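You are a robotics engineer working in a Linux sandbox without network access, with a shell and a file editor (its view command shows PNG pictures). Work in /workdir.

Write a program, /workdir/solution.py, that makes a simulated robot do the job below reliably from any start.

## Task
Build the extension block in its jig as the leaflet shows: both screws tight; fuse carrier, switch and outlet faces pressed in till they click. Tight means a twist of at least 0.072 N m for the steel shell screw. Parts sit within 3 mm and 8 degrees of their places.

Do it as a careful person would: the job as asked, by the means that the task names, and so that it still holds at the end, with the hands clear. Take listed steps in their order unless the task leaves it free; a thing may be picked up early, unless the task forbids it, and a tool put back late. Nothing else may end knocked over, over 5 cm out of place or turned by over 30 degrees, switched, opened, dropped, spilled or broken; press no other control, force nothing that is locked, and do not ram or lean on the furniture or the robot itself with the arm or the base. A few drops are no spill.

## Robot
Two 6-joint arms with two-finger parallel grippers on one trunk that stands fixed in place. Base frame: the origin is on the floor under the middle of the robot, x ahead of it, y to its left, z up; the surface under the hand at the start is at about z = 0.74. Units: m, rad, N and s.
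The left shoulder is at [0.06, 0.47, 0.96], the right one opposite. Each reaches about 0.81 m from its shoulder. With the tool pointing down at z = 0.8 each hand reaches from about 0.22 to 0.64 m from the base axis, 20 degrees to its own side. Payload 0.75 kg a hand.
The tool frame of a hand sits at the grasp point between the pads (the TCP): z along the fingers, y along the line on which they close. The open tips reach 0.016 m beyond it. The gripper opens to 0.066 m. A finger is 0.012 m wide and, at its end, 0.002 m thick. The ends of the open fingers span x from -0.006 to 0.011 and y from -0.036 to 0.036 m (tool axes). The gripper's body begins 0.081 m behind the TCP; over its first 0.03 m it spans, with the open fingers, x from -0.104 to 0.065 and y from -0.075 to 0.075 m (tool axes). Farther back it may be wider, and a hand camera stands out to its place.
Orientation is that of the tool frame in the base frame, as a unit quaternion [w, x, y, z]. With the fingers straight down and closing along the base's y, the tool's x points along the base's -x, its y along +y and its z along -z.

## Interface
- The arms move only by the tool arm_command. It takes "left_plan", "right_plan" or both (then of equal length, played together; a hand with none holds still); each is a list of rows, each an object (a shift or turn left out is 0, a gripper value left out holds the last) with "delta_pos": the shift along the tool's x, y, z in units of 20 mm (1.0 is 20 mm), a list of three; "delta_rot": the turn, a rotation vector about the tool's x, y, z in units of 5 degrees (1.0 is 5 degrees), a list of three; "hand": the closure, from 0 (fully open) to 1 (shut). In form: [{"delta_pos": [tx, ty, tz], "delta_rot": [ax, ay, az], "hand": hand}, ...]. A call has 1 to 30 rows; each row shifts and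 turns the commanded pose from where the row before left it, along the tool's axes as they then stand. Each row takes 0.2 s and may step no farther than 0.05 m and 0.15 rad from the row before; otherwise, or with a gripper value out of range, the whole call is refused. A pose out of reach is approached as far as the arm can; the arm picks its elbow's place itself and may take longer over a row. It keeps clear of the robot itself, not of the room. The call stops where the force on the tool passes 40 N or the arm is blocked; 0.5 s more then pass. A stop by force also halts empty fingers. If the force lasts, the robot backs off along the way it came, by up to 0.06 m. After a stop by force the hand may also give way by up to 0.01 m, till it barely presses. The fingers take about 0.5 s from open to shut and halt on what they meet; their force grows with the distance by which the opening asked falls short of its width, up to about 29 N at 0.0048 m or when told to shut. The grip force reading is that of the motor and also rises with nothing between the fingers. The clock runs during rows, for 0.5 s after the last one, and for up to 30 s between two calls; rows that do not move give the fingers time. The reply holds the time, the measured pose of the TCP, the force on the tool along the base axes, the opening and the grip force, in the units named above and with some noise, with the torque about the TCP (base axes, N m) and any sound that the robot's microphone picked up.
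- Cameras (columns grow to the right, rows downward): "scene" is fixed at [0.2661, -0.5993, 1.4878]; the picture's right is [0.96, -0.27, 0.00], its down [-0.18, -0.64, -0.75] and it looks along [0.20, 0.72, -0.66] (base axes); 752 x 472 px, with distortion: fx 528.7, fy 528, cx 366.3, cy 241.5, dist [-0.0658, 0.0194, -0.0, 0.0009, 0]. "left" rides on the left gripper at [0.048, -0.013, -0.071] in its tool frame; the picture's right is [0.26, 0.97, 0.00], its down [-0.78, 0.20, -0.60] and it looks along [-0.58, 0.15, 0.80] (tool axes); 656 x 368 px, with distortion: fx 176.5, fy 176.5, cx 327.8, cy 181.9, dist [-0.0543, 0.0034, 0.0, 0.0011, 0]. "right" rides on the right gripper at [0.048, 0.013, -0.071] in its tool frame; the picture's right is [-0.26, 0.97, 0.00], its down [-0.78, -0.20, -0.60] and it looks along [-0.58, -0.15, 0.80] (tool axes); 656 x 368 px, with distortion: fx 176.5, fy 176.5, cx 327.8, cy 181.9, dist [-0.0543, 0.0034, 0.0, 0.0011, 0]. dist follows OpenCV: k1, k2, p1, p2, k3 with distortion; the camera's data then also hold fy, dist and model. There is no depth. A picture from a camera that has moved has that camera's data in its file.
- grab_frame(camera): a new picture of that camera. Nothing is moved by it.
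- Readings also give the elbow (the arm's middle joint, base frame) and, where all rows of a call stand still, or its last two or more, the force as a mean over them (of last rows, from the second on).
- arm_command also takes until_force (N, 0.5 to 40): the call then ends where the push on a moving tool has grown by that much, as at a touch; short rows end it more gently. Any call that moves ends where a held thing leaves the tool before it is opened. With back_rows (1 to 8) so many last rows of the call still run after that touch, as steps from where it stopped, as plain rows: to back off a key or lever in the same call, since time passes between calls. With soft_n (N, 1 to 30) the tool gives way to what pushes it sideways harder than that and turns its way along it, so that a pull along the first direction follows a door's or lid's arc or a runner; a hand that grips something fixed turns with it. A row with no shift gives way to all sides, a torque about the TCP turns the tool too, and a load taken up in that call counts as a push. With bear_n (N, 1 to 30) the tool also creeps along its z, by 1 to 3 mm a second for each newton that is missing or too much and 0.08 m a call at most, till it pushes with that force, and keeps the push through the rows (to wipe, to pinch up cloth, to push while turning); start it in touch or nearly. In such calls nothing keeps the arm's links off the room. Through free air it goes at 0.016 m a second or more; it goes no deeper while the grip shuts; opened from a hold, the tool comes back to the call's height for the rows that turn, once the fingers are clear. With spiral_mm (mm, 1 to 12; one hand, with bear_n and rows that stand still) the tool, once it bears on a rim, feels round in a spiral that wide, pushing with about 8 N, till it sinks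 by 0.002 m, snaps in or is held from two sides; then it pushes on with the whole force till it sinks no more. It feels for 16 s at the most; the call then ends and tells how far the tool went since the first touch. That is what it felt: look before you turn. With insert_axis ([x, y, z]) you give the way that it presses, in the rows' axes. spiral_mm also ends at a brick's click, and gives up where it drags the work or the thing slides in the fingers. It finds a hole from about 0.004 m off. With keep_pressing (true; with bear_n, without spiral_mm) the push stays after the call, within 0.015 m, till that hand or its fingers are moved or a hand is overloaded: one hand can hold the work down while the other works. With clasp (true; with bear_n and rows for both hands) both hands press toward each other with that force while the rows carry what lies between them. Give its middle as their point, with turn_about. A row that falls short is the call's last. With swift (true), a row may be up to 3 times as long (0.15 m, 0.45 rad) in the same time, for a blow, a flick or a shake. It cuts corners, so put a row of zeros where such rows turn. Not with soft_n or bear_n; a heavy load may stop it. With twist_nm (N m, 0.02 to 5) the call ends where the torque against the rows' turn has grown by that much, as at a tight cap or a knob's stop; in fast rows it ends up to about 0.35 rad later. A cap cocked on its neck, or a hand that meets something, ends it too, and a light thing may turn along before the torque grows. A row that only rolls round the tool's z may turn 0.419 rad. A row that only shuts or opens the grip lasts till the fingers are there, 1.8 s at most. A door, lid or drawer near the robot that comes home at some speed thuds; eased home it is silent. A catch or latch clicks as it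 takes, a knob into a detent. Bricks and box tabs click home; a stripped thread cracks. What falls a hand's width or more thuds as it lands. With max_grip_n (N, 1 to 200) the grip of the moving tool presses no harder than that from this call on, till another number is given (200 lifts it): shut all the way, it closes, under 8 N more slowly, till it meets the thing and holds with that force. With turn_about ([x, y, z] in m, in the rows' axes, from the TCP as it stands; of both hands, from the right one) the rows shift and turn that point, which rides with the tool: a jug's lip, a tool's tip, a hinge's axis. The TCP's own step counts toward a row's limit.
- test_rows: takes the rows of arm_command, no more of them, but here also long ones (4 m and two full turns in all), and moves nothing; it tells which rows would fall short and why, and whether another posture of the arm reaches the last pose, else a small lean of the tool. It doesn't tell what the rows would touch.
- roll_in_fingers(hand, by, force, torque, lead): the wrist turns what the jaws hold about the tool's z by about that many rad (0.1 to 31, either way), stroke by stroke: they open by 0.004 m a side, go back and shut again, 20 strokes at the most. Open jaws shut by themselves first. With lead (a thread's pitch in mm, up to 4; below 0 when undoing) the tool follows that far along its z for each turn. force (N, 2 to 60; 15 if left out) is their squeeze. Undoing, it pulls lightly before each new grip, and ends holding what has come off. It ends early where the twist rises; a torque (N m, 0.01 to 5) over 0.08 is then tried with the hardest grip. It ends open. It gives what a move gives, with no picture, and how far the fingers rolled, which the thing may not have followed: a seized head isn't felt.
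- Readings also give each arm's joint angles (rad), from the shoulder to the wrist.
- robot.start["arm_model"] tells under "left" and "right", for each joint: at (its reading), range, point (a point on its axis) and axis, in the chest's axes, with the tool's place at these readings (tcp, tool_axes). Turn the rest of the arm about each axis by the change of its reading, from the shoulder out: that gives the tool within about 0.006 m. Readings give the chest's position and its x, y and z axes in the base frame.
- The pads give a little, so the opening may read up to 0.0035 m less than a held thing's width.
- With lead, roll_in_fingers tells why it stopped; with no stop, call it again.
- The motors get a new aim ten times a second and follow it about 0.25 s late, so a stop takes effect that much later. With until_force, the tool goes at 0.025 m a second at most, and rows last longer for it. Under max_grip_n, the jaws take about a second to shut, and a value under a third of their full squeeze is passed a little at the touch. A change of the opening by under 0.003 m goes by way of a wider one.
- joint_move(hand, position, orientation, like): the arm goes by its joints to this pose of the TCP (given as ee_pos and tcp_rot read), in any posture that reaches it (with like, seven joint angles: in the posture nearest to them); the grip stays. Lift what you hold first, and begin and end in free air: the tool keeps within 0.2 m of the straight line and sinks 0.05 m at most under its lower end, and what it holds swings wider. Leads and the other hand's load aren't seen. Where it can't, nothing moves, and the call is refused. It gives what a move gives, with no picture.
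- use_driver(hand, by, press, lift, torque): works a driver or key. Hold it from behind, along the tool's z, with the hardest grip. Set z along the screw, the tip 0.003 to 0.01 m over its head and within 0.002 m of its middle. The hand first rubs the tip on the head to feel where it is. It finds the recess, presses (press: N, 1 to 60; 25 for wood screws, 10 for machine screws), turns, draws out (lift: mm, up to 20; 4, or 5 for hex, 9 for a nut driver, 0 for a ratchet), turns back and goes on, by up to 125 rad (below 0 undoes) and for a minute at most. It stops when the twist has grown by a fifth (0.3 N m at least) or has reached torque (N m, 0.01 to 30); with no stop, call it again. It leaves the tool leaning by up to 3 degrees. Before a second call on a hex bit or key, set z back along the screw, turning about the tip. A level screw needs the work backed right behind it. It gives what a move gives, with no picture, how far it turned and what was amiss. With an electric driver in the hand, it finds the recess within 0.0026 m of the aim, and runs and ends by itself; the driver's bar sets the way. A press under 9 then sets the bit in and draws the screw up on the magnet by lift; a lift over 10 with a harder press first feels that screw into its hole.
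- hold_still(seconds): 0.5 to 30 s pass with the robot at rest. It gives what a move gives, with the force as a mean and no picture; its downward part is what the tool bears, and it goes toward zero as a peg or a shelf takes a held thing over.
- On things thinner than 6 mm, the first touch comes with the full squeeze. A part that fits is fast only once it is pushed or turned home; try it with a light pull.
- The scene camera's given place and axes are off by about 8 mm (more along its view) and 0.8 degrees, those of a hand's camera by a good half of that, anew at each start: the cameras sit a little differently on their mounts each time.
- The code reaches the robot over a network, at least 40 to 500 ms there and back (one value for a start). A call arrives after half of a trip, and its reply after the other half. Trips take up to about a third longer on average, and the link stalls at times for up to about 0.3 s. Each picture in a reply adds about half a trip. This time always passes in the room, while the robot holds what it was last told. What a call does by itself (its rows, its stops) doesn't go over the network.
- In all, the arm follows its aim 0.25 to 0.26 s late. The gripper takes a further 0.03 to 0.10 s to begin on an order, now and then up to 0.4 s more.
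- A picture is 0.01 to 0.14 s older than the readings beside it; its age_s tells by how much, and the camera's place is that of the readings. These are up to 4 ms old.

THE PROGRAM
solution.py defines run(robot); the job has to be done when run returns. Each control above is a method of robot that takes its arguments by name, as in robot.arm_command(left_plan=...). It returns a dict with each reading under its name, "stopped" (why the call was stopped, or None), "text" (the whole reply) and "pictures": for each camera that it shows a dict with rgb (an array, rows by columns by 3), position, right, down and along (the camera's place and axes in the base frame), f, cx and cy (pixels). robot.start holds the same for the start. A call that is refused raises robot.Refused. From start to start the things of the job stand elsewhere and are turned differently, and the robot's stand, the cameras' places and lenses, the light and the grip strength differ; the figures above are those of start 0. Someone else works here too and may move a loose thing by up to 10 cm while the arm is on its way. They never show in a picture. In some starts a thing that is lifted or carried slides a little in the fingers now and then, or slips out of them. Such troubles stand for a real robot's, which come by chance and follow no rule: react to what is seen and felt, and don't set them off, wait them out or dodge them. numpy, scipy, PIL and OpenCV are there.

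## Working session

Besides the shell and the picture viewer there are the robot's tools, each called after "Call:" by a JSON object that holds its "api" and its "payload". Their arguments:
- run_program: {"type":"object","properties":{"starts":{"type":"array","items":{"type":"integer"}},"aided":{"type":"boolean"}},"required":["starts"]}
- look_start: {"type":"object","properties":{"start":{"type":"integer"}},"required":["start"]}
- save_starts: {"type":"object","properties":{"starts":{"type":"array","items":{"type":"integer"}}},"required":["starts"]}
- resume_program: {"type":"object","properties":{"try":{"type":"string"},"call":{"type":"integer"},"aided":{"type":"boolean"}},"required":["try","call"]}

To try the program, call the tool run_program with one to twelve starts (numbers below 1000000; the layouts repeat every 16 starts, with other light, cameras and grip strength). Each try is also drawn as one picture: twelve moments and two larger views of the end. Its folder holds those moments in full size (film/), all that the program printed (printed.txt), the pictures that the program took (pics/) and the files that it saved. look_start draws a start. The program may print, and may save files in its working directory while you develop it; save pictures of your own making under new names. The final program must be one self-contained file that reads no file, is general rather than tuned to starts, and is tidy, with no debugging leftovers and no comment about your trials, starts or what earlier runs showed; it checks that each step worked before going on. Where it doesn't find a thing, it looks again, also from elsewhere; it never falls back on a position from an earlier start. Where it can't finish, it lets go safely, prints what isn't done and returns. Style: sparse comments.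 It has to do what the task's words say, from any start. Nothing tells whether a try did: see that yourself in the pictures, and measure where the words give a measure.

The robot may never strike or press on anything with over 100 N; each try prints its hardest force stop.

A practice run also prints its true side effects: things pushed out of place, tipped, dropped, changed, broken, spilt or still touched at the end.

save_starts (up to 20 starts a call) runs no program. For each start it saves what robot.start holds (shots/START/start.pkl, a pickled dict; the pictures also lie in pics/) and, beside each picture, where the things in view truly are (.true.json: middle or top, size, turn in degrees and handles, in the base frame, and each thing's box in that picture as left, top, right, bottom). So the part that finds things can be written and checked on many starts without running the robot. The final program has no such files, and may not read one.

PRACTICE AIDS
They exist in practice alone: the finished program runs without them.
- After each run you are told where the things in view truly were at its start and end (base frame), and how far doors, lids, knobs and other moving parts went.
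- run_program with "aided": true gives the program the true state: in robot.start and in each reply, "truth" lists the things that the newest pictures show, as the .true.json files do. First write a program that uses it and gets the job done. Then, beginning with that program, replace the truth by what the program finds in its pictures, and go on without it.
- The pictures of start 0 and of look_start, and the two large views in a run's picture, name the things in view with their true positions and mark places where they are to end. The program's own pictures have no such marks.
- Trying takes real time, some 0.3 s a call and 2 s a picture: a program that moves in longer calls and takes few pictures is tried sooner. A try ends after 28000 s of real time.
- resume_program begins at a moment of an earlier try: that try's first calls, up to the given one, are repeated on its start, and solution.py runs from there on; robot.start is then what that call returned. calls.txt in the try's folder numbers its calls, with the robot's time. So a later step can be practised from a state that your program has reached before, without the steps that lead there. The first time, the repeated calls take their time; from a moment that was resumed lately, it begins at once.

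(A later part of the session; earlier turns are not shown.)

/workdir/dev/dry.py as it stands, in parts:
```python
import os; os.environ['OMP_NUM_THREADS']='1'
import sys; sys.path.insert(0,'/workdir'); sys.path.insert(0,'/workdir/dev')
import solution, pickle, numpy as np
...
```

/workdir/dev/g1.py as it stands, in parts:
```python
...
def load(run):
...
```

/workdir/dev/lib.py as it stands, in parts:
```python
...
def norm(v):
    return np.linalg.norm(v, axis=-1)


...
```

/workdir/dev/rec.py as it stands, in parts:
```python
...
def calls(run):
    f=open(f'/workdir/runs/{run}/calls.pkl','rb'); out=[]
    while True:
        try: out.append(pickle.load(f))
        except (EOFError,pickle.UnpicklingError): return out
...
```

Call:
{"api": "run_program", "payload": {"starts": [0,1,2,3,5,9,10,11], "aided": true}}

```text
start 0: the program ran to its end; ended at 191 s after 89 calls; force stops 0; side effects: none; picture: runs/008_start0/film.png
truly, at the start (base frame, m): grey cord sleeve middle [0.478, 0.155, 0.762], turned -61.0 degrees; upper block shell middle [0.389, 0.036, 0.759], turned 98.0 degrees; brass contact strip middle [0.59, 0.25, 0.761], turned -90.0 degrees; brass contact strip middle [0.55, 0.25, 0.761], turned -90.0 degrees; blue fuse carrier middle [0.492, 0.057, 0.767], turned 131.0 degrees; black mains switch middle [0.586, -0.243, 0.75], turned -3.0 degrees; steel shell screw middle [0.356, -0.136, 0.75], turned 16.0 degrees; steel shell screw middle [0.485, -0.123, 0.762], turned -52.0 degrees; pink outlet face middle [0.429, 0.324, 0.752], turned 103.0 degrees; pink outlet face middle [0.369, 0.198, 0.753], turned 68.0 degrees; pink outlet face middle [0.657, 0.337, 0.746], turned -93.0 degrees; cross screwdriver middle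 [0.444, -0.192, 0.858], turned 92.0 degrees; extension block work board middle [0.505, 0.045, 0.775], turned -90.0 degrees; lower block shell middle [0.55, 0.045, 0.765], turned -90.0 degrees; cross screwdriver middle [0.574, -0.289, 0.858], turned 92.0 degrees; white socket module middle [0.45, -0.32, 0.765], turned -90.0 degrees
truly, at the end (base frame, m): grey cord sleeve middle [0.478, 0.155, 0.762], turned -61.0 degrees; upper block shell middle [0.389, 0.036, 0.759], turned 98.0 degrees; brass contact strip middle [0.59, 0.25, 0.761], turned -90.0 degrees; brass contact strip middle [0.55, 0.25, 0.761], turned -90.0 degrees; blue fuse carrier middle [0.492, 0.057, 0.767], turned 131.0 degrees; black mains switch middle [0.586, -0.243, 0.75], turned -3.0 degrees; steel shell screw middle [0.356, -0.136, 0.75], turned 16.0 degrees; steel shell screw middle [0.485, -0.123, 0.762], turned -52.0 degrees; pink outlet face middle [0.429, 0.324, 0.752], turned 103.0 degrees; pink outlet face middle [0.369, 0.198, 0.753], turned 68.0 degrees; pink outlet face middle [0.657, 0.337, 0.746], turned -93.0 degrees; black panda ear middle [0.424, 0.485, 0.763], turned -90.0 degrees; black panda ear middle [0.424, 0.545, 0.763], turned -90.0 degrees; grey dimmer module middle [0.45, -0.43, 0.77], turned -90.0 degrees; cream switch module middle [0.45, -0.375, 0.768], turned -90.0 degrees; pink panda nose middle [0.478, 0.46, 0.761], turned -90.0 degrees
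blue fuse carrier 16 err [ 0.4 -2.9 -0.1  1.4 -8.9 -3.9] [ -6.   8. -17.   7.   3.  -3.] [-1.  1. -1. -1. -1. -1.]
blue fuse carrier 17 err [ 0.6  0.7 -2.6  8.4 -2.6 -7.1] [-0.  5.  1.  9. -3.  2.] [-1. -1.  1.  1. -1.  1.]
blue fuse carrier 18 err [ 1.8  3.3 -2.9 13.1 -1.2 -0.7] [ 4.  5. -1. 10.  5.  1.] [ 1.  1.  1.  1. -1. -1.]
blue fuse carrier 19 err [ 2.3  0.8 -0.9 12.5 -8.8  5.6] [ -1.   2.  -6.  16.  -4. -13.] [ 1.  1.  1. -1. -1.  1.]
blue fuse carrier 20 err [ 1.8  0.4 -2.1 10.5 -7.6 -4.1] [-2.  8. -9. 15.  2. -4.] [-1. -1.  1.  1. -1.  1.]
upper block shell 21 err [ 2.7  2.2 -5.1 11.6 -9.1 -6.1] [ 1.  8.  3. 14. -7.  3.] [-1.  1.  1.  1. -1. -1.]
upper block shell 22 err [-0.3  3.2 -2.4  8.1 -0.2  5.2] [ 2. -1. 10.  7. -5. -6.] [ 1.  1.  1. -1. -1.  1.]
upper block shell 23 err [ 2.4  3.7 -2.9  6.1 -3.5 -4.3] [  5.   1.  13.  11. -11.  -2.] [-1.  1.  1.  1. -1. -1.]
upper block shell 24 err [ 1.8  3.5 -4.9 11.1 -0.7 -0.4] [ 4.  6.  6.  7. -3.  1.] [ 1.  1.  1.  1. -1. -1.]
upper block shell 25 err [ 2.1  5.3 -2.   9.9 -3.9  1.5] [ 7. -1. 10. 13. -4. -3.] [ 1. -1.  1. -1. -1.  1.]
upper block shell 26 err [ 2.9  1.9 -2.2 10.  -6.5 -2.5] [ 3.  6. -8. 16. -2. -6.] [ 1.  1.  1. -1. -1.  1.]
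upper block shell 27 err [ 3.   1.8 -4.8 18.1 -7.7 -5.2] [  0.  19. -27.  21.  12.  -8.] [-1.  1. -1.  1.  1.  1.]
brass contact strip 28 err [  1.2  -0.   -1.3   4.2 -10.3  -7.9] [ -2.   0.   7.  11. -12.  -4.] [ 1.  1.  1.  1. -1. -1.]
brass contact strip 29 err [-0.6  0.7  0.3 -4.5  2.  -6.3] [  4.  -4.   6. -11.  -8.  16.] [ 1.  1.  1.  1. -1. -1.]
brass contact strip 30 err [ 1.2  0.  -1.5  5.4 -0.3  4.7] [ -2.   4.  -4.   8.  -6. -11.] [ 1.  1.  1. -1. -1.  1.]
brass contact strip 31 err [ 1.7  0.8  0.3  3.7 -5.6 -4.4] [ 1.  1. -3.  7. -1.  2.] [-1. -1. -1.  1.  1.  1.]
brass contact strip 32 err [ 2.2 -0.2 -1.2  0.9 -5.9  2.4] [  0.   8. -13.   2.  -1.  -3.] [ 1.  1. -1. -1.  1.  1.]
no free way
no free way
no free way
no free way
no free way

start 1: the program ran to its end; ended at 136 s after 57 calls; force stops 0; side effects: none; picture: runs/008_start1/film.png
truly, at the start (base frame, m): grey cord sleeve middle [0.612, -0.182, 0.762], turned 162.0 degrees; upper block shell middle [0.443, 0.045, 0.759], turned -90.0 degrees; brass contact strip middle [0.59, 0.25, 0.761], turned -90.0 degrees; brass contact strip middle [0.55, 0.25, 0.761], turned -90.0 degrees; blue fuse carrier middle [0.599, -0.036, 0.767], turned -165.0 degrees; black mains switch middle [0.61, -0.082, 0.768], turned -90.0 degrees; steel shell screw middle [0.342, -0.099, 0.75], turned -161.0 degrees; steel shell screw middle [0.507, -0.24, 0.75], turned 178.0 degrees; pink outlet face middle [0.475, 0.329, 0.748], turned -81.0 degrees; pink outlet face middle [0.313, -0.041, 0.746], turned -153.0 degrees; pink outlet face middle [0.313, 0.07, 0.746], turned -30.0 degrees; red switch rocker middle [0.445, -0.63, 0.757], turned -90.0 degrees; brass frame screw middle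 [0.42, -0.553, 0.764], turned -90.0 degrees; brass frame screw middle [0.42, -0.517, 0.764], turned -90.0 degrees; pink cover plate middle [0.545, -0.695, 0.759], turned -90.0 degrees; wall unit case middle [0.525, -0.535, 0.767], turned -90.0 degrees
truly, at the end (base frame, m): grey cord sleeve middle [0.612, -0.183, 0.762], turned 162.0 degrees; upper block shell middle [0.443, 0.045, 0.759], turned -90.0 degrees; brass contact strip middle [0.59, 0.25, 0.761], turned -90.0 degrees; brass contact strip middle [0.55, 0.25, 0.761], turned -90.0 degrees; blue fuse carrier middle [0.599, -0.036, 0.767], turned -165.0 degrees; black mains switch middle [0.61, -0.082, 0.768], turned -90.0 degrees; steel shell screw middle [0.342, -0.099, 0.75], turned -161.0 degrees; pink outlet face middle [0.475, 0.329, 0.748], turned -81.0 degrees; pink outlet face middle [0.313, -0.041, 0.746], turned -153.0 degrees; pink outlet face middle [0.313, 0.07, 0.746], turned -30.0 degrees; extension block work board middle [0.505, 0.045, 0.775], turned -90.0 degrees; lower block shell middle [0.55, 0.045, 0.765], turned -90.0 degrees; cross screwdriver middle [0.443, -0.193, 0.858], turned 77.0 degrees; white socket module middle [0.45, -0.32, 0.765], turned -90.0 degrees; grey dimmer module middle [0.45, -0.43, 0.77], turned -90.0 degrees; cross screwdriver middle [0.574, -0.289, 0.858], turned 92.0 degrees
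press at [ 0.    -0.15   0.016] 6
down [ 0.131 -0.864 -1.285  1.338 -8.866 -2.291] [0.6, -1.4, 5.8]
bear [  0.233  -0.849  -1.3     1.495 -10.868  -2.222] [-0.1, 1.4, 9.6] None 
drag [-51.536 -38.591  -9.189  11.246  -1.852 -10.504] [-5.6, 10.8, 2.4] None 
rest [-51.436 -38.69   -9.189  11.237  -1.844 -10.528] [-6.1, 11.1, 2.2]
up [-54.063 -35.425  54.257  35.081  15.718  -9.313] aim err [ -0.529   4.299 -18.347  27.802   9.635   0.033]
[{'name': 'extension block work board', 'centre': [0.505, 0.045, 0.775], 'size': [0.536, 0.25, 0.07], 'yaw': -90.0, 'tilt': 0, 'foot_top_z': [0.74, 0.81]}]
press at [ 0.    -0.15   0.016] 12
down [  6.469  -3.845  12.97  -31.047 -14.508   6.917] [2.5, -0.6, 3.1]
bear [  7.144  -5.069  -1.34  -38.637 -17.535   2.304] [-5.5, 8.2, 14.3] None , 1.0]]
drag [-13.516 -28.988  -1.364 -30.238 -38.955  41.867] [-0.4, 11.8, 13.2] None , 1.0]]
rest [-18.288 -33.145  -1.827 -32.225 -34.792  37.642] [-0.1, 9.7, 7.8]
up [-51.415 -39.084  48.824   3.451   7.552  -7.868] aim err [ -1.022  -1.782 -23.793  -0.61   -2.169  -3.019]
[{'name': 'extension block work board', 'centre': [0.505, 0.045, 0.775], 'size': [0.536, 0.25, 0.07], 'yaw': -90.0, 'tilt': 0, 'foot_top_z': [0.74, 0.81]}]
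press at [ 0.    -0.15   0.016] 22
down [  7.158  -1.444  11.958 -29.115 -14.597   5.167] [0.5, -0.6, 2.8]
bear [  7.524  -1.098  -1.476 -24.974 -12.748   4.069] [-17.0, 19.8, 25.3] None , 1.0]]
drag [  0.106 -24.18   -1.137 -36.045 -53.588  51.933] [0.1, 15.2, 21.7] None , 1.0]]
rest [  0.008 -24.48   -1.237 -36.074 -53.597  49.912] [0.6, 15.6, 22.8]
up [-45.354 -35.409  39.07    3.462   2.996  -6.75 ] aim err [  3.978   1.068 -33.547  -4.392  -1.232   0.051]
[{'name': 'extension block work board', 'centre': [0.505, 0.045, 0.775], 'size': [0.536, 0.25, 0.07], 'yaw': -90.0, 'tilt': 0, 'foot_top_z': [0.74, 0.81]}]

start 2: the program ran to its end; ended at 235 s after 117 calls; force stops 0; side effects: none; picture: runs/008_start2/film.png
truly, at the start (base frame, m): grey cord sleeve middle [0.332, -0.036, 0.75], turned -26.0 degrees; upper block shell middle [0.444, -0.049, 0.759], turned -88.0 degrees; brass contact strip middle [0.59, 0.25, 0.761], turned -90.0 degrees; brass contact strip middle [0.55, 0.25, 0.761], turned -90.0 degrees; blue fuse carrier middle [0.557, -0.104, 0.767], turned -70.0 degrees; black mains switch middle [0.615, 0.111, 0.768], turned 96.0 degrees; steel shell screw middle [0.377, 0.135, 0.75], turned -58.0 degrees; pink outlet face middle [0.309, 0.019, 0.746], turned -100.0 degrees; pink outlet face middle [0.622, 0.041, 0.758], turned 154.0 degrees; pink outlet face middle [0.457, 0.156, 0.758], turned -87.0 degrees; cross screwdriver middle [0.444, -0.192, 0.858], turned 92.0 degrees; extension block work board middle [0.505, 0.045, 0.775], turned -90.0 degrees; panda eye middle [0.478, 0.405, 0.761], turned -90.0 degrees; lower block shell middle [0.55, 0.045, 0.765], turned -90.0 degrees; cross screwdriver middle [0.574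, -0.289, 0.858], turned 92.0 degrees; white socket module middle [0.45, -0.32, 0.765], turned -90.0 degrees
truly, at the end (base frame, m): grey cord sleeve middle [0.332, -0.036, 0.75], turned -26.0 degrees; upper block shell middle [0.444, -0.049, 0.759], turned -88.0 degrees; brass contact strip middle [0.55, 0.25, 0.761], turned -90.0 degrees; blue fuse carrier middle [0.557, -0.104, 0.767], turned -70.0 degrees; black mains switch middle [0.615, 0.111, 0.768], turned 96.0 degrees; steel shell screw middle [0.377, 0.135, 0.75], turned -58.0 degrees; steel shell screw middle [0.625, -0.224, 0.75], turned -73.0 degrees; pink outlet face middle [0.309, 0.019, 0.746], turned -100.0 degrees; pink outlet face middle [0.457, 0.156, 0.758], turned -87.0 degrees; lower block shell middle [0.55, 0.045, 0.765], turned -90.0 degrees; extension block work board middle [0.505, 0.045, 0.775], turned -90.0 degrees; extension block leaflet middle [0.796, 0.088, 0.873], turned -90.0 degrees; wall unit leaflet middle [0.759, -0.535, 0.873], turned -90.0 degrees; wall unit work board middle [0.505, -0.535, 0.775], turned -90.0 degrees; panda eye middle [0.478, 0.405, 0.761], turned -90.0 degrees; night light work board middle [0.5, 0.595, 0.759], turned -90.0 degrees
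 -1.  1.  1.]
pink outlet face 19 err [ 1.3  1.   1.9 -0.3 -9.4 -1.8] [  0.  -5.   6.  16.  -1. -10.] [-1. -1.  1.  1. -1.  1.]
pink outlet face 20 err [  4.3  -0.8  -0.7  -4.5 -19.6  -0.7] [ 1.  2. -9. 13. -8.  2.] [ 1.  1.  1.  1. -1.  1.]
black mains switch 21 err [ 2.5 -1.4 -0.5 -7.5  0.8 -6.2] [  3.  23. -43.  -9.  19.   7.] [-1.  1. -1. -1. -1.  1.]
black mains switch 22 err [ 1.  -1.   3.1 -5.1 -1.1 -6. ] [ 2. -3. -4. -7. -2. 10.] [-1.  1.  1.  1. -1. -1.]
black mains switch 23 err [ 1.   0.9  1.  -5.1  1.5  1.8] [  3.  -0.  -2. -10.   1.   7.] [ 1. -1.  1. -1. -1.  1.]
black mains switch 24 err [ 0.7 -0.2  0.7 -4.   3.1  3.1] [  1.   4. -11.  -2.   7.  -4.] [ 1.  1. -1. -1.  1.  1.]
black mains switch 25 err [ 0.8 -0.4  1.3 -4.8  1.3  6.5] [ 0. -0. -3. -2. -1. -6.] [ 1.  1.  1. -1. -1.  1.]
steel shell screw 26 err [ 2.9 -0.3  2.1 -6.6 -8.9 -4.1] [ 2. -5.  0.  5. -6.  3.] [-1.  1.  1.  1. -1. -1.]
steel shell screw 27 err [ 3.2  0.4  3.4 -4.6 -5.4 -2.3] [ 7. -7. -0.  4. -3.  6.] [-1. -1.  1.  1. -1.  1.]
steel shell screw 28 err [  1.6   1.1   4.1  -5.1 -13.7   1.8] [  2. -13.   9.   1. -11.   3.] [ 1.  1.  1. -1. -1.  1.]
steel shell screw 29 err [  2.5   1.9   1.6  -3.1 -12.6  -2.1] [  3.  -9.   9.   9. -11.   1.] [-1.  1. -1.  1.  1.  1.]
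steel shell screw 30 err [  3.    0.5   1.8  -6.2 -12.1   4.1] [ 4. -6.  2. -0. -8.  5.] [ 1.  1. -1. -1.  1.  1.]
grey cord sleeve 31 err [ 0.5 -0.4  2.8  9.7 -6.5 -1.1] [ -2. -15.  18.   1. -13.  -6.] [ 1.  1.  1. -1. -1. -1.]
grey cord sleeve 32 err [ 0.1  1.2  2.9  7.3 -9.7  1.7] [ 3. -9.  5. -5. -7.  4.] [ 1. -1.  1. -1. -1.  1.]
grey cord sleeve 33 err [ 1.4 -0.   3.2 10.9 -9.  -1.7] [ -2. -11.   9.   3. -12.  -5.] [-1. -1.  1.  1. -1.  1.]
grey cord sleeve 34 err [ 1.9 -0.4  3.8  3.9 -0.9  1.1] [ -5.  -9.   1.   5.  -1. -10.] [ 1.  1.  1. -1. -1.  1.]
grey cord sleeve 35 err [ 1.5 -0.7  3.5  5.6 -5.6  2.2] [ -2. -14.  15.  -4.  -8.  -1.] [-1.  1. -1.  1.  1.  1.]
steel shell screw 36 err [ 1.1  0.2  2.1 17.   1.6 -5.5] [-6. -4.  2. 18. -4. -7.] [-1.  1.  1.  1. -1. -1.]
steel shell screw 37 err [-0.7  1.7  0.2 12.4  7.4 -2. ] [-2.  2. -3. 15.  3. -2.] [-1.  1. -1.  1.  1.  1.]
steel shell screw 38 err [-0.1  1.2  0.6 10.7  6.5 -0.1] [-2.  3. -7. 14.  6. -4.] [-1. -1.  1.  1. -1.  1.]
steel shell screw 39 err [-1.7  1.4 -0.3  8.4  5.6  4.4] [ -0.  -3.   6.  14.  -3. -10.] [ 1.  1.  1. -1. -1.  1.]
steel shell screw 40 err [-1.6  1.   0.3  7.4  6.   0.3] [ 0. -4.  4. 15. -1. -8.] [ 1. -1.  1. -1. -1.  1.]

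start 3: the program ran to its end; ended at 187 s after 90 calls; force stops 0; side effects: none; picture: runs/008_start3/film.png
truly, at the start (base frame, m): grey cord sleeve middle [0.675, -0.192, 0.762], turned -57.0 degrees; upper block shell middle [0.493, -0.055, 0.759], turned -90.0 degrees; brass contact strip middle [0.64, 0.15, 0.761], turned -90.0 degrees; brass contact strip middle [0.6, 0.15, 0.761], turned -90.0 degrees; blue fuse carrier middle [0.414, -0.116, 0.746], turned -92.0 degrees; black mains switch middle [0.667, -0.343, 0.75], turned -156.0 degrees; steel shell screw middle [0.53, -0.301, 0.762], turned 67.0 degrees; steel shell screw middle [0.457, -0.27, 0.762], turned 163.0 degrees; pink outlet face middle [0.353, 0.114, 0.746], turned -1.0 degrees; pink outlet face middle [0.507, 0.117, 0.758], turned -113.0 degrees; pink outlet face middle [0.375, -0.018, 0.746], turned -129.0 degrees; cross screwdriver middle [0.494, -0.292, 0.858], turned 92.0 degrees; cross screwdriver middle [0.624, -0.389, 0.858], turned 92.0 degrees; white socket module middle [0.5, -0.42, 0.765], turned -90.0 degrees; extension block work board middle [0.555, -0.055, 0.775], turned -90.0 degrees; cream switch module middle [0.5, -0.475, 0.768], turned -90.0 degrees
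truly, at the end (base frame, m): grey cord sleeve middle [0.675, -0.192, 0.762], turned -57.0 degrees; upper block shell middle [0.493, -0.055, 0.759], turned -90.0 degrees; brass contact strip middle [0.64, 0.15, 0.761], turned -90.0 degrees; brass contact strip middle [0.6, 0.15, 0.761], turned -90.0 degrees; blue fuse carrier middle [0.414, -0.116, 0.746], turned -92.0 degrees; black mains switch middle [0.667, -0.343, 0.75], turned -156.0 degrees; steel shell screw middle [0.53, -0.301, 0.762], turned 67.0 degrees; steel shell screw middle [0.457, -0.27, 0.762], turned 163.0 degrees; pink outlet face middle [0.353, 0.114, 0.746], turned -1.0 degrees; pink outlet face middle [0.507, 0.117, 0.758], turned -113.0 degrees; pink outlet face middle [0.375, -0.018, 0.746], turned -129.0 degrees; extension block work board middle [0.555, -0.055, 0.775], turned -90.0 degrees; lower block shell middle [0.6, -0.055, 0.765], turned -90.0 degrees; cross screwdriver middle [0.494, -0.292, 0.858], turned 92.0 degrees; panda eye middle [0.528, 0.305, 0.761], turned -90.0 degrees; extension block leaflet middle [0.825, -0.027, 0.873], turned -92.0 degrees
pink outlet face 16 err [-1.4  1.4  0.2  6.4  7.9 -4.7] [  0.  -4.   4. -10.   1.  16.] [-1.  1.  1.  1. -1. -1.]
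pink outlet face 17 err [  1.2  -2.9   0.9 -10.8   3.8  -1.8] [  1.   5. -16.  -7.   5.   7.] [ 1.  1. -1. -1.  1.  1.]
pink outlet face 18 err [ -1.   -0.    2.2 -11.3   0.3   0.6] [  1.  -9.  10. -14.  -9.  11.] [-1.  1.  1. -1. -1.  1.]
pink outlet face 19 err [ 2.   0.5  2.4 -5.  -4.4 -1.5] [ 4. -7.  2.  2. -3.  4.] [-1.  1. -1.  1.  1.  1.]
pink outlet face 20 err [ 0.1 -0.3  0.6 -7.1 -4.1  1. ] [ 1. -4.  6. -6. -7.  8.] [ 1.  1.  1. -1. -1.  1.]
blue fuse carrier 21 err [ 0.8  1.9  1.7  4.3 -9.5 -5.8] [  4.  -4.   2.   1. -11.   5.] [ 1.  1. -1.  1. -1. -1.]
blue fuse carrier 22 err [ 3.2 -0.2  2.4  2.3 -3.4  1.3] [-6. -2. -5.  1. -2. -8.] [ 1.  1.  1. -1. -1.  1.]
blue fuse carrier 23 err [ 1.3  0.5  2.6  7.3 -4.3  0.2] [-2. -6.  1.  3. -3. -4.] [-1.  1.  1. -1. -1.  1.]
blue fuse carrier 24 err [-1.4 -0.5 -1.2  2.3  7.2  1. ] [-0. -3.  9.  6. -5. -2.] [ 1.  1.  1.  1. -1.  1.]
blue fuse carrier 25 err [ 1.4 -0.5  0.7  3.1  0.6 -0.9] [-3.  1. -5.  1.  3. -3.] [-1.  1.  1. -1. -1. -1.]
upper block shell 26 err [ 1.4  0.4  3.7  6.9 -2.4 -7.3] [-2. -6. -1.  4. -0.  4.] [-1.  1.  1.  1. -1. -1.]
upper block shell 27 err [ 0.  -0.7 -3.9 -6.2  7.1  1.7] [ -1.  11. -10.   4.   5.  -8.] [ 1.  1.  1. -1. -1.  1.]
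upper block shell 28 err [ 1.  -2.6  1.8  2.7  0.2 -3.1] [-5. -8.  8.  1. -3. -1.] [-1. -1.  1. -1. -1.  1.]
upper block shell 29 err [ 2.4 -0.9  1.2  6.6 -0.5 -4.5] [-6.  1. -6.  5.  1. -3.] [-1.  1.  1.  1. -1.  1.]
upper block shell 30 err [ 1.1  1.3  1.8  1.7 -4.2  5.4] [  1.   3. -11.  -2.   4.  -5.] [ 1.  1. -1. -1.  1.  1.]
upper block shell 31 err [ 1.8 -0.9  1.4  6.6  0.5 -4.1] [-5. -2. -1.  6. -1. -3.] [-1. -1.  1.  1. -1.  1.]
upper block shell 32 err [ 0.   2.7  2.   7.3 -1.8  6.1] [ 1. -0. -7.  4. -2. -6.] [ 1.  1. -1. -1. -1.  1.]

start 5: the program ran to its end; ended at 139 s after 50 calls; force stops 0; side effects: none; picture: runs/008_start5/film.png
truly, at the start (base frame, m): grey cord sleeve middle [0.614, 0.148, 0.762], turned 158.0 degrees; upper block shell middle [0.443, 0.045, 0.759], turned -90.0 degrees; brass contact strip middle [0.59, 0.25, 0.761], turned -90.0 degrees; brass contact strip middle [0.55, 0.25, 0.761], turned -90.0 degrees; blue fuse carrier middle [0.401, -0.114, 0.767], turned -169.0 degrees; black mains switch middle [0.603, -0.144, 0.768], turned -77.0 degrees; steel shell screw middle [0.339, 0.043, 0.75], turned -117.0 degrees; steel shell screw middle [0.372, 0.061, 0.75], turned -41.0 degrees; pink outlet face middle [0.716, 0.313, 0.746], turned -137.0 degrees; pink outlet face middle [0.35, -0.077, 0.746], turned -90.0 degrees; pink outlet face middle [0.323, 0.158, 0.746], turned 145.0 degrees; cross screwdriver middle [0.444, -0.192, 0.858], turned 92.0 degrees; extension block work board middle [0.505, 0.045, 0.775], turned -90.0 degrees; panda eye middle [0.478, 0.405, 0.761], turned -90.0 degrees; lower block shell middle [0.55, 0.045, 0.765], turned -90.0 degrees; black panda ear middle [0.424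, 0.485, 0.763], turned -90.0 degrees
truly, at the end (base frame, m): grey cord sleeve middle [0.614, 0.148, 0.762], turned 158.0 degrees; upper block shell middle [0.445, 0.044, 0.759], turned -90.0 degrees; brass contact strip middle [0.59, 0.25, 0.761], turned -90.0 degrees; brass contact strip middle [0.55, 0.25, 0.761], turned -90.0 degrees; blue fuse carrier middle [0.401, -0.114, 0.767], turned -169.0 degrees; black mains switch middle [0.603, -0.144, 0.768], turned -77.0 degrees; steel shell screw middle [0.339, 0.043, 0.75], turned -117.0 degrees; steel shell screw middle [0.372, 0.061, 0.75], turned -41.0 degrees; pink outlet face middle [0.716, 0.313, 0.746], turned -137.0 degrees; pink outlet face middle [0.35, -0.077, 0.746], turned -90.0 degrees; pink outlet face middle [0.323, 0.158, 0.746], turned 145.0 degrees; extension block work board middle [0.505, 0.045, 0.775], turned -90.0 degrees; lower block shell middle [0.55, 0.045, 0.765], turned -90.0 degrees; cross screwdriver middle [0.444, -0.193, 0.858], turned 88.0 degrees; white socket module middle [0.45, -0.32, 0.765], turned -90.0 degrees; grey dimmer module middle [0.45, -0.43, 0.77], turned -90.0 degrees
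press at [ 0.    -0.15   0.016] 16
down [-1.3   -2.477 -0.003  2.192 -6.832 -5.89 ] [-2.7, 2.4, 9.1]
bear [-1.2   -2.578 -0.104  2.189 -6.871 -3.882] [-6.8, 8.4, 17.8] None , 1.0]]
drag [ -8.64  -16.692   0.354   5.291 -37.684  54.469] [0.5, 18.4, 18.7] None , 1.0]]
rest [ -8.634 -16.797   0.358   5.208 -39.747  54.492] [-1.2, 17.8, 18.7]
up [-53.423 -35.26   47.957  36.417   4.968  -4.229] aim err [ -1.507   3.673 -24.707  31.113  11.087  -7.459]
[{'name': 'extension block work board', 'centre': [0.505, 0.045, 0.775], 'size': [0.536, 0.25, 0.07], 'yaw': -90.0, 'tilt': 0, 'foot_top_z': [0.74, 0.81]}]
press at [ 0.    -0.15   0.016] 28
down [  4.981  -2.365  10.511 -23.884 -14.048   8.133] [-1.2, 1.6, 2.8]
bear [  9.843  -9.231  -0.115 -42.348 -27.538   7.641] [-11.1, 13.9, 27.2] None , 1.0]]
drag [  4.133 -30.204   0.495 -63.543 -69.93   63.777] [-0.2, 17.5, 28.7] None , 1.0]]
rest [  4.036 -30.503   0.395 -63.543 -69.954  63.791] [1.0, 17.3, 28.6]
up [-49.043 -39.259  27.742   2.038   0.446   1.986] aim err [  0.218  -2.644 -44.74    1.083   0.849  -1.708]
[{'name': 'extension block work board', 'centre': [0.505, 0.045, 0.775], 'size': [0.536, 0.25, 0.07], 'yaw': -90.0, 'tilt': 0, 'foot_top_z': [0.74, 0.81]}]

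start 9: the program ran to its end; ended at 222 s after 108 calls; force stops 0; side effects: none; picture: runs/008_start9/film.png
truly, at the start (base frame, m): grey cord sleeve middle [0.615, -0.184, 0.762], turned -44.0 degrees; upper block shell middle [0.443, 0.045, 0.759], turned -90.0 degrees; brass contact strip middle [0.59, 0.25, 0.761], turned -90.0 degrees; brass contact strip middle [0.55, 0.25, 0.761], turned -90.0 degrees; blue fuse carrier middle [0.408, -0.087, 0.767], turned 81.0 degrees; black mains switch middle [0.361, 0.033, 0.756], turned -1.0 degrees; steel shell screw middle [0.59, -0.135, 0.762], turned 170.0 degrees; steel shell screw middle [0.575, -0.228, 0.743], turned 103.0 degrees; pink outlet face middle [0.468, 0.292, 0.758], turned 35.0 degrees; pink outlet face middle [0.328, 0.161, 0.746], turned -34.0 degrees; pink outlet face middle [0.31, 0.052, 0.746], turned 170.0 degrees; cross screwdriver middle [0.444, -0.192, 0.858], turned 92.0 degrees; cross screwdriver middle [0.574, -0.289, 0.858], turned 92.0 degrees; extension block work board middle [0.505, 0.045, 0.775], turned -90.0 degrees; white socket module middle [0.45, -0.32, 0.765], turned -90.0 degrees; lower block shell middle [0.55, 0.045, 0.765], turned -90.0 degrees
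truly, at the end (base frame, m): grey cord sleeve middle [0.588, -0.198, 0.762], turned -55.0 degrees; upper block shell middle [0.443, 0.045, 0.759], turned -90.0 degrees; brass contact strip middle [0.59, 0.25, 0.761], turned -90.0 degrees; brass contact strip middle [0.55, 0.25, 0.761], turned -90.0 degrees; blue fuse carrier middle [0.408, -0.087, 0.767], turned 81.0 degrees; black mains switch middle [0.361, 0.033, 0.756], turned -1.0 degrees; steel shell screw middle [0.59, -0.135, 0.762], turned 170.0 degrees; steel shell screw middle [0.575, -0.228, 0.743], turned 103.0 degrees; pink outlet face middle [0.328, 0.161, 0.746], turned -34.0 degrees; pink outlet face middle [0.31, 0.052, 0.746], turned 170.0 degrees; cross screwdriver middle [0.444, -0.192, 0.858], turned 92.0 degrees; extension block work board middle [0.505, 0.045, 0.775], turned -90.0 degrees; white socket module middle [0.45, -0.32, 0.765], turned -90.0 degrees; lower block shell middle [0.55, 0.045, 0.765], turned -90.0 degrees; cross screwdriver middle [0.574, -0.289, 0.858], turned 92.0 degrees; cream switch module middle [0.45, -0.375, 0.768], turned -90.0 degrees
k mains switch 17 err [-0.2 -3.3  0.6 -6.5  1.4 -5. ] [ -2.   8. -20.  -3.   6.   6.] [-1.  1.  1. -1. -1. -1.]
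black mains switch 18 err [ 1.7 -1.1  0.3 -4.  -2.3  1.3] [ 2.  3. -6.  2. -1. -1.] [-1.  1.  1.  1. -1. -1.]
black mains switch 19 err [ 0.1 -1.1  3.1 -4.9 -3.4  6.8] [-2. -6.  0.  1. -0. -9.] [ 1.  1.  1. -1. -1.  1.]
black mains switch 20 err [ 2.  -1.3  2.1 -3.7 -6.1  4.9] [-0. -2. -4.  1. -5. -4.] [ 1.  1.  1. -1. -1.  1.]
upper block shell 21 err [ 0.8 -2.6  2.7 -3.6 -4.7 -0. ] [ -2.   6. -20.   1.   9.   1.] [-1.  1.  1.  1. -1. -1.]
upper block shell 22 err [-0.1 -0.9  1.3 -8.1 -4.1  5.4] [ 0. -6.  6. -5. -8. -3.] [ 1. -1.  1. -1.  1.  1.]
upper block shell 23 err [ 0.5 -1.6  1.6 -6.2 -5.6  2.6] [-2. -2. -1.  1. -4. -6.] [-1. -1.  1.  1. -1.  1.]
upper block shell 24 err [ 0.3 -1.8  1.3  1.8 -1.8 -9.2] [-2.  2. -9. -1.  5. 10.] [-1.  1. -1.  1. -1.  1.]
upper block shell 25 err [ 0.6  0.7 -1.1 -3.2 -2.5 -4.1] [  3.   2.   3. -14.  -4.  20.] [ 1.  1.  1. -1. -1.  1.]
upper block shell 26 err [ 1.  -4.   1.9 -5.2  0.1  0.1] [ -2.  16. -38.  -3.  18.  -4.] [-1.  1.  1. -1. -1.  1.]
upper block shell 27 err [ 3.4 -2.8  2.9 -7.3 -5.9  9. ] [  1.   5. -22.  -6.   4. -10.] [ 1. -1.  1. -1.  1.  1.]
no free way
no free way
no free way
no free way
steel shell screw 28 err [ 0.9  3.9  0.   6.4  0.4 -1.7] [  3.  12. -24.   6.   9.   4.] [ 1.  1.  1. -1. -1. -1.]
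steel shell screw 29 err [-0.1  2.6 -0.2  6.9  2.1 -3.4] [ 2.  5. -6.  7. -2.  4.] [-1.  1.  1.  1. -1. -1.]
steel shell screw 30 err [-1.3  1.9 -1.   0.6  5.4  0.8] [ 3.  4. -7.  3.  6.  2.] [ 1. -1.  1. -1. -1.  1.]
steel shell screw 31 err [-2.   1.8 -0.5  1.5  6.1  2.1] [ 3. -0. -0.  7.  3. -3.] [ 1. -1.  1. -1.  1.  1.]
steel shell screw 32 err [-2.6  1.8 -0.5  4.1 10.7  2.2] [ 2. -0. -1. 12.  5. -7.] [-1. -1.  1.  1.  1.  1.]
steel shell screw 33 err [-0.1  3.8  0.9 11.   3.9 -3. ] [  2.   9. -23.  12.  10.   1.] [-1.  1. -1.  1.  1.  1.]
blue fuse carrier 34 err [-0.   2.  -2.   1.2 -9.  -4.3] [  4.  -1.   5.  -2. -15.   1.] [ 1.  1.  1. -1. -1. -1.]
blue fuse carrier 35 err [ 0.6  1.7  1.6  4.5 -8.2  0.2] [ 2. -2. -0. -5. -6.  5.] [ 1.  1.  1. -1. -1.  1.]
blue fuse carrier 36 err [-0.7  2.1  1.7  7.3 -1.2 -1.1] [ 2. -3. -2.  4. -1.  2.] [ 1.  1.  1. -1. -1.  1.]
blue fuse carrier 37 err [-1.5  3.3  1.1  6.2 -0.6  8.5] [ 5. -2. -2.  1. -4. -2.] [ 1. -1.  1. -1.  1.  1.]
blue fuse carrier 38 err [ 1.5  2.8  1.1 10.4 -4.1 -1.7] [ -0.   3. -12.   4.  -1.   0.] [-1.  1.  1.  1. -1.  1.]

start 10: the program ran to its end; ended at 147 s after 50 calls; force stops 0; side effects: none; picture: runs/008_start10/film.png
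truly, at the start (base frame, m): grey cord sleeve middle [0.481, 0.084, 0.762], turned -44.0 degrees; upper block shell middle [0.34, 0.199, 0.753], turned 82.0 degrees; brass contact strip middle [0.59, 0.25, 0.761], turned -90.0 degrees; brass contact strip middle [0.55, 0.25, 0.761], turned -90.0 degrees; blue fuse carrier middle [0.664, -0.194, 0.755], turned -119.0 degrees; black mains switch middle [0.434, -0.036, 0.768], turned 48.0 degrees; steel shell screw middle [0.499, -0.059, 0.762], turned -128.0 degrees; steel shell screw middle [0.437, 0.086, 0.762], turned -20.0 degrees; pink outlet face middle [0.634, 0.192, 0.755], turned 90.0 degrees; pink outlet face middle [0.429, 0.331, 0.751], turned 162.0 degrees; pink outlet face middle [0.374, 0.035, 0.754], turned 21.0 degrees; cross screwdriver middle [0.444, -0.192, 0.858], turned 92.0 degrees; extension block work board middle [0.505, 0.045, 0.775], turned -90.0 degrees; lower block shell middle [0.55, 0.045, 0.765], turned -90.0 degrees; panda eye middle [0.478, 0.405, 0.761], turned -90.0 degrees; cross screwdriver middle [0.574, -0.289, 0.858], turned 92.0 degrees
truly, at the end (base frame, m): grey cord sleeve middle [0.481, 0.084, 0.762], turned -44.0 degrees; upper block shell middle [0.339, 0.199, 0.753], turned 82.0 degrees; brass contact strip middle [0.59, 0.25, 0.761], turned -90.0 degrees; brass contact strip middle [0.55, 0.25, 0.761], turned -90.0 degrees; blue fuse carrier middle [0.664, -0.194, 0.755], turned -119.0 degrees; black mains switch middle [0.434, -0.036, 0.768], turned 48.0 degrees; steel shell screw middle [0.499, -0.059, 0.762], turned -128.0 degrees; steel shell screw middle [0.437, 0.086, 0.762], turned -20.0 degrees; pink outlet face middle [0.634, 0.192, 0.755], turned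 90.0 degrees; pink outlet face middle [0.429, 0.331, 0.751], turned 161.0 degrees; pink outlet face middle [0.357, 0.033, 0.746], turned -24.0 degrees; extension block work board middle [0.505, 0.045, 0.775], turned -90.0 degrees; lower block shell middle [0.55, 0.045, 0.765], turned -90.0 degrees; cross screwdriver middle [0.444, -0.193, 0.858], turned 88.0 degrees; cross screwdriver middle [0.574, -0.289, 0.858], turned 92.0 degrees; grey dimmer module middle [0.45, -0.43, 0.77], turned -90.0 degrees
press at [ 0.    -0.13   0.016] 10
down [-2.7   -3.553 -0.708 -9.187 -4.045 -1.967] [-1.9, 2.5, 5.9]
bear [-2.499 -3.553 -0.808 -9.201 -4.049 -1.982] [1.3, -1.0, 14.3] None , 1.0]]
drag [-27.134 -28.15   -0.805  -4.414 -15.456  31.476] [-2.7, 14.7, 10.9] None , 1.0]]
rest [-27.234 -28.25   -0.805  -4.441 -15.475  29.474] [-0.9, 13.2, 9.8]
up [-57.896 -36.64   50.93   33.162  25.147 -10.6  ] aim err [ -3.164   3.694 -21.527  30.165  14.457  -4.791]
[{'name': 'extension block work board', 'centre': [0.505, 0.045, 0.775], 'size': [0.536, 0.25, 0.07], 'yaw': -90.0, 'tilt': 0, 'foot_top_z': [0.74, 0.81]}]
press at [ 0.    -0.14   0.016] 18
down [  8.015  -3.774  11.645 -36.803 -20.376  10.693] [2.4, -2.4, 2.5]
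bear [  9.973  -5.794  -0.576 -44.419 -28.89    9.837] [-6.8, 8.4, 19.7] None , 1.0]]
drag [ -4.141 -27.699  -0.459 -41.92  -52.519  49.231] [0.6, 13.0, 19.3] None , 1.0]]
rest [ -6.433 -29.985  -0.565 -43.747 -54.454  45.312] [1.7, 9.5, 17.2]
up [-48.164 -36.703  39.926   5.808   8.281  -5.529] aim err [  1.484  -0.557 -32.647  -1.735   3.54    1.457]
[{'name': 'extension block work board', 'centre': [0.505, 0.045, 0.775], 'size': [0.536, 0.25, 0.07], 'yaw': -90.0, 'tilt': 0, 'foot_top_z': [0.74, 0.81]}]

start 11: the program ran to its end; ended at 152 s after 67 calls; force stops 0; side effects: none; picture: runs/008_start11/film.png
truly, at the start (base frame, m): grey cord sleeve middle [0.652, -0.219, 0.749], turned -105.0 degrees; upper block shell middle [0.337, 0.127, 0.753], turned -106.0 degrees; brass contact strip middle [0.59, 0.25, 0.761], turned -90.0 degrees; brass contact strip middle [0.55, 0.25, 0.761], turned -90.0 degrees; blue fuse carrier middle [0.396, -0.064, 0.767], turned 91.0 degrees; black mains switch middle [0.349, -0.106, 0.756], turned -128.0 degrees; steel shell screw middle [0.425, 0.125, 0.762], turned -41.0 degrees; pink outlet face middle [0.411, 0.308, 0.758], turned -164.0 degrees; pink outlet face middle [0.304, -0.044, 0.746], turned -33.0 degrees; pink outlet face middle [0.473, 0.165, 0.758], turned -49.0 degrees; panda eye middle [0.478, 0.405, 0.761], turned -90.0 degrees; cross screwdriver middle [0.444, -0.192, 0.858], turned 92.0 degrees; pink panda nose middle [0.478, 0.46, 0.761], turned -90.0 degrees; black panda ear middle [0.424, 0.485, 0.763], turned -90.0 degrees; white panda face middle [0.555, 0.45, 0.76], turned -90.0 degrees; panda eye middle [0.478, 0.515, 0.761], turned -90.0 degrees
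truly, at the end (base frame, m): grey cord sleeve middle [0.652, -0.219, 0.749], turned -105.0 degrees; upper block shell middle [0.337, 0.127, 0.753], turned -106.0 degrees; brass contact strip middle [0.59, 0.25, 0.761], turned -90.0 degrees; brass contact strip middle [0.55, 0.25, 0.761], turned -90.0 degrees; blue fuse carrier middle [0.396, -0.064, 0.767], turned 91.0 degrees; black mains switch middle [0.349, -0.106, 0.756], turned -128.0 degrees; steel shell screw middle [0.425, 0.125, 0.762], turned -41.0 degrees; steel shell screw middle [0.625, -0.168, 0.762], turned 108.0 degrees; pink outlet face middle [0.411, 0.308, 0.758], turned -164.0 degrees; pink outlet face middle [0.25, -0.005, 0.746], turned -32.0 degrees; pink outlet face middle [0.473, 0.165, 0.758], turned -49.0 degrees; cross screwdriver middle [0.444, -0.192, 0.858], turned 92.0 degrees; extension block work board middle [0.505, 0.045, 0.775], turned -90.0 degrees; lower block shell middle [0.55, 0.045, 0.765], turned -90.0 degrees; white socket module middle [0.45, -0.32, 0.765], turned -90.0 degrees; cream switch module middle [0.45, -0.375, 0.768], turned -90.0 degrees
brass contact strip 16 err [ 1.5 -5.1 -0.1 -5.9 -5.4 -6.6] [ -6.   7. -15.  -1.  -1.   1.] [-1.  1. -1.  1. -1. -1.]
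brass contact strip 17 err [ 4.4 -5.8  1.8 -6.7 -9.3  8.5] [ -5.  32. -71.  -6.  27. -16.] [-1.  1. -1. -1.  1. -1.]
brass contact strip 18 err [-1.2  0.2  0.3 -2.1 -2.8  0.1] [-0. -5.  9. -5. -8.  4.] [-1.  1.  1. -1. -1.  1.]
brass contact strip 19 err [ 1.2 -0.2  0.2 -0.4  1.7  1. ] [ 1.  4. -9. -3.  6.  4.] [-1.  1. -1.  1.  1.  1.]
brass contact strip 20 err [ 2.3  1.4  1.  -1.9 -0.1 -1.1] [  5.   5. -12.  -1.   8.   4.] [ 1.  1.  1. -1. -1.  1.]
pink outlet face 21 err [-1.8  0.6  1.3 13.2 -9.8  0.8] [  4. -17.  25.  -0. -25.   1.] [ 1.  1.  1. -1. -1. -1.]
pink outlet face 22 err [ 0.3  0.2  2.9  5.2 -6.5 -2.7] [ 1. -9.  6.  6. -6. -5.] [-1. -1.  1.  1. -1.  1.]
pink outlet face 23 err [-1.9 -1.1  4.1 11.5 -7.2  3. ] [  4. -17.  21. -21. -11.  23.] [ 1.  1.  1. -1. -1.  1.]
pink outlet face 24 err [-0.4  0.7  2.8  7.7 -0.2  3.9] [-0. -8.  4.  5. -2. -7.] [-1.  1.  1.  1. -1. -1.]
pink outlet face 25 err [-1.3 -2.6 -1.7 -6.1 -0.8  5.1] [ 2. -3. 15. -4. -6.  1.] [ 1.  1.  1. -1. -1.  1.]
```

```bash
cd /workdir/dev; python3 - <<'E'
import pickle,glob,numpy as np
for f in sorted(glob.glob('/workdir/runs/00[2-6]*/log.pkl')):
    L=pickle.load(open(f,'rb')); last=None; F=[]
    for k,(kind,m,r) in enumerate(L):
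        if r.get('stopped'): print(f[14:26],k,'STOP',r['stopped'][:80],r.get('left_ft_force'),r.get('right_ft_force'),r.get('left_ee_pos'),r.get('right_ee_pos'))
        for t in r.get('truth') or []:
            if t['name']=='extension block work board':
                c=(t['centre'],t['yaw'])
                if last and c!=last: print(f[14:26],k,'board',last,'->',c)
                last=c
E
python3 - <<'E'
import sys; sys.path.insert(0,'/workdir/dev')
from rec import *
L=calls('008_start5')
for c in L[-16:]:
    if c[1].get('bear_n'): print(c[2]['text'][-330:].replace('\n',' | '),[k for k in c[2] if 'left' not in k and 'right' not in k]); print()
E
```

```text
006_start14/ 54 STOP stopped in row 2 (left hand): the force on the tool passed its limit at 40 N (th [-4.3, 3.1, -2.4] [0.1, 0.6, -0.6] [0.5568, 0.0689, 0.9073] [0.2491, -0.4494, 1.0777]
006_start14/ 55 STOP stopped in row 2 (left hand): the force on the tool passed its limit at 40 N (th [4.2, -2.8, 0.1] [0.1, 0.3, -0.1] [0.548, 0.0776, 0.9073] [0.2491, -0.4494, 1.0777]
er_width: 0.0662 | right_grip_force: 0.1 | right_joint angles: [-0.054, -0.504, 0.0, 1.951, 0.061, 1.7, -0.052] | right_elbow: [-0.0343, -0.4635, 1.2514] | left joints allow a turn about the tool's z of: [3.84, -2.094] | chest position: [-0.0004, 0.0002, 0.9601] | chest axes: [[1.0, 0.0, 0.0004], [0.0, 1.0, -0.0001], [-0.0004, 0.0001, 1.0]] ['stopped', 'text', 'time', 'chest position', 'chest axes', 'truth', 'pictures']

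per_width: 0.0662 | right_grip_force: 0.1 | right_joint angles: [-0.054, -0.506, 0.0, 1.95, 0.061, 1.7, -0.052] | right_elbow: [-0.0343, -0.4635, 1.2514] | left joints allow a turn about the tool's z of: [4.014, -1.92] | chest position: [-0.0002, 0.0003, 0.9601] | chest axes: [[1.0, 0.0, 0.0002], [0.0, 1.0, -0.0002], [-0.0002, 0.0002, 1.0]] ['stopped', 'text', 'time', 'chest position', 'chest axes', 'truth', 'pictures']

er_width: 0.0662 | right_grip_force: 0.0 | right_joint angles: [-0.056, -0.506, 0.0, 1.948, 0.061, 1.7, -0.051] | right_elbow: [-0.0343, -0.4635, 1.2514] | left joints allow a turn about the tool's z of: [3.84, -2.094] | chest position: [-0.0005, 0.0002, 0.9601] | chest axes: [[1.0, 0.0, 0.0005], [0.0, 1.0, -0.0002], [-0.0005, 0.0002, 1.0]] ['stopped', 'text', 'time', 'chest position', 'chest axes', 'truth', 'pictures']

er_width: 0.0662 | right_grip_force: 0.1 | right_joint angles: [-0.056, -0.506, 0.0, 1.946, 0.061, 1.7, -0.051] | right_elbow: [-0.0343, -0.4635, 1.2514] | left joints allow a turn about the tool's z of: [4.014, -1.92] | chest position: [-0.0003, 0.0003, 0.9601] | chest axes: [[1.0, 0.0, 0.0003], [0.0, 1.0, -0.0002], [-0.0003, 0.0002, 1.0]] ['stopped', 'text', 'time', 'chest position', 'chest axes', 'truth', 'pictures']
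```

```bash
cd /workdir/dev; python3 - <<'E'
import pickle,glob,numpy as np
for f in sorted(glob.glob('/workdir/runs/00[2-6]*/log.pkl')):
    L=pickle.load(open(f,'rb')); S=set()
    for k,(kind,m,r) in enumerate(L):
        for t in r.get('truth') or []:
            if t['name'] in('extension block work board','lower block shell','extension block leaflet'): S.add((t['name'][-10:],tuple(t['centre']),t['yaw']))
    print(f[14:26],len(L),sorted(S))
E
ls ../runs/*/printed.txt | head -20; grep -il board ../runs/00[2-6]*/*.txt; ls ../runs/002_start1 ../runs/003_start0
```

```text
004_start14/ 93 []
004_start9/l 93 []
005_start13/ 128 []
005_start14/ 128 []
005_start2/l 128 []
006_start0/l 133 []
006_start14/ 95 []
006_start2/l 87 []
006_start9/l 75 []
../runs/003_start0/printed.txt
../runs/004_start14/printed.txt
../runs/004_start9/printed.txt
../runs/005_start13/printed.txt
../runs/005_start14/printed.txt
../runs/005_start2/printed.txt
../runs/006_start0/printed.txt
../runs/006_start14/printed.txt
../runs/006_start2/printed.txt
../runs/006_start9/printed.txt
../runs/007_start0/printed.txt
../runs/007_start11/printed.txt
../runs/007_start2/printed.txt
../runs/007_start3/printed.txt
../runs/007_start7/printed.txt
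../runs/007_start9/printed.txt
../runs/008_start0/printed.txt
../runs/008_start1/printed.txt
../runs/008_start10/printed.txt
../runs/008_start11/printed.txt
../runs/003_start0/printed.txt
../runs/002_start1:
pics

../runs/003_start0:
calls.txt
film
film.png
pics
printed.txt
solution.py
```

```bash
cd /workdir/runs; grep -o "extension block work board[^}]*" 003_start0/printed.txt | sort | uniq -c | head; for r in 004_start14 004_start9 005_start13 005_start14 005_start2 006_start0 006_start14 006_start2 006_start9; do echo $r $(wc -c < $r/printed.txt) $(tail -1 $r/calls.txt); done; python3 - <<'E'
import pickle,numpy as np,glob
for f in sorted(glob.glob('/workdir/runs/00[2-6]*/log.pkl')):
    L=pickle.load(open(f,'rb'))
    F=[(round(float(np.linalg.norm(r[h+'_ft_force'])),1),k,h) for k,(kind,m,r) in enumerate(L) for h in('left','right') if h+'_ft_force' in r]
    print(f[14:26],sorted(F)[-4:])
E
```

```text
      3 extension block work board', 'centre': [0.505, 0.045, 0.775], 'size': [0.536, 0.25, 0.07], 'yaw': -90.0, 'tilt': 0, 'foot_top_z': [0.74, 0.81]
004_start14 2014 92 108.7 s grab_frame
004_start9 2019 92 97.0 s grab_frame
005_start13 1029 127 177.1 s arm_command
005_start14 1029 127 194.1 s arm_command
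005_start2 1029 127 170.0 s arm_command
006_start0 0 132 175.4 s arm_command
006_start14 336 94 177.2 s arm_command
006_start2 0 86 107.9 s arm_command
006_start9 0 74 108.6 s grab_frame
004_start14/ [(17.9, 87, 'right'), (18.1, 60, 'right'), (18.9, 66, 'right'), (19.1, 67, 'right')]
004_start9/l [(19.0, 63, 'right'), (19.2, 66, 'right'), (26.7, 42, 'left'), (27.8, 41, 'left')]
005_start13/ [(15.4, 112, 'left'), (16.4, 104, 'left'), (16.9, 110, 'left'), (17.5, 82, 'left')]
005_start14/ [(16.0, 82, 'left'), (18.5, 114, 'left'), (18.8, 110, 'left'), (20.2, 112, 'left')]
005_start2/l [(18.4, 82, 'left'), (18.8, 2, 'left'), (20.7, 110, 'left'), (21.1, 112, 'left')]
006_start0/l [(14.9, 19, 'left'), (16.3, 23, 'left'), (17.3, 35, 'left'), (17.7, 80, 'left')]
006_start14/ [(20.6, 62, 'left'), (21.8, 61, 'left'), (23.7, 57, 'left'), (39.3, 53, 'left')]
006_start2/l [(16.0, 55, 'left'), (17.3, 23, 'left'), (18.4, 31, 'left'), (20.7, 27, 'left')]
006_start9/l [(19.3, 59, 'right'), (19.7, 45, 'right'), (19.8, 53, 'right'), (20.7, 51, 'right')]
```

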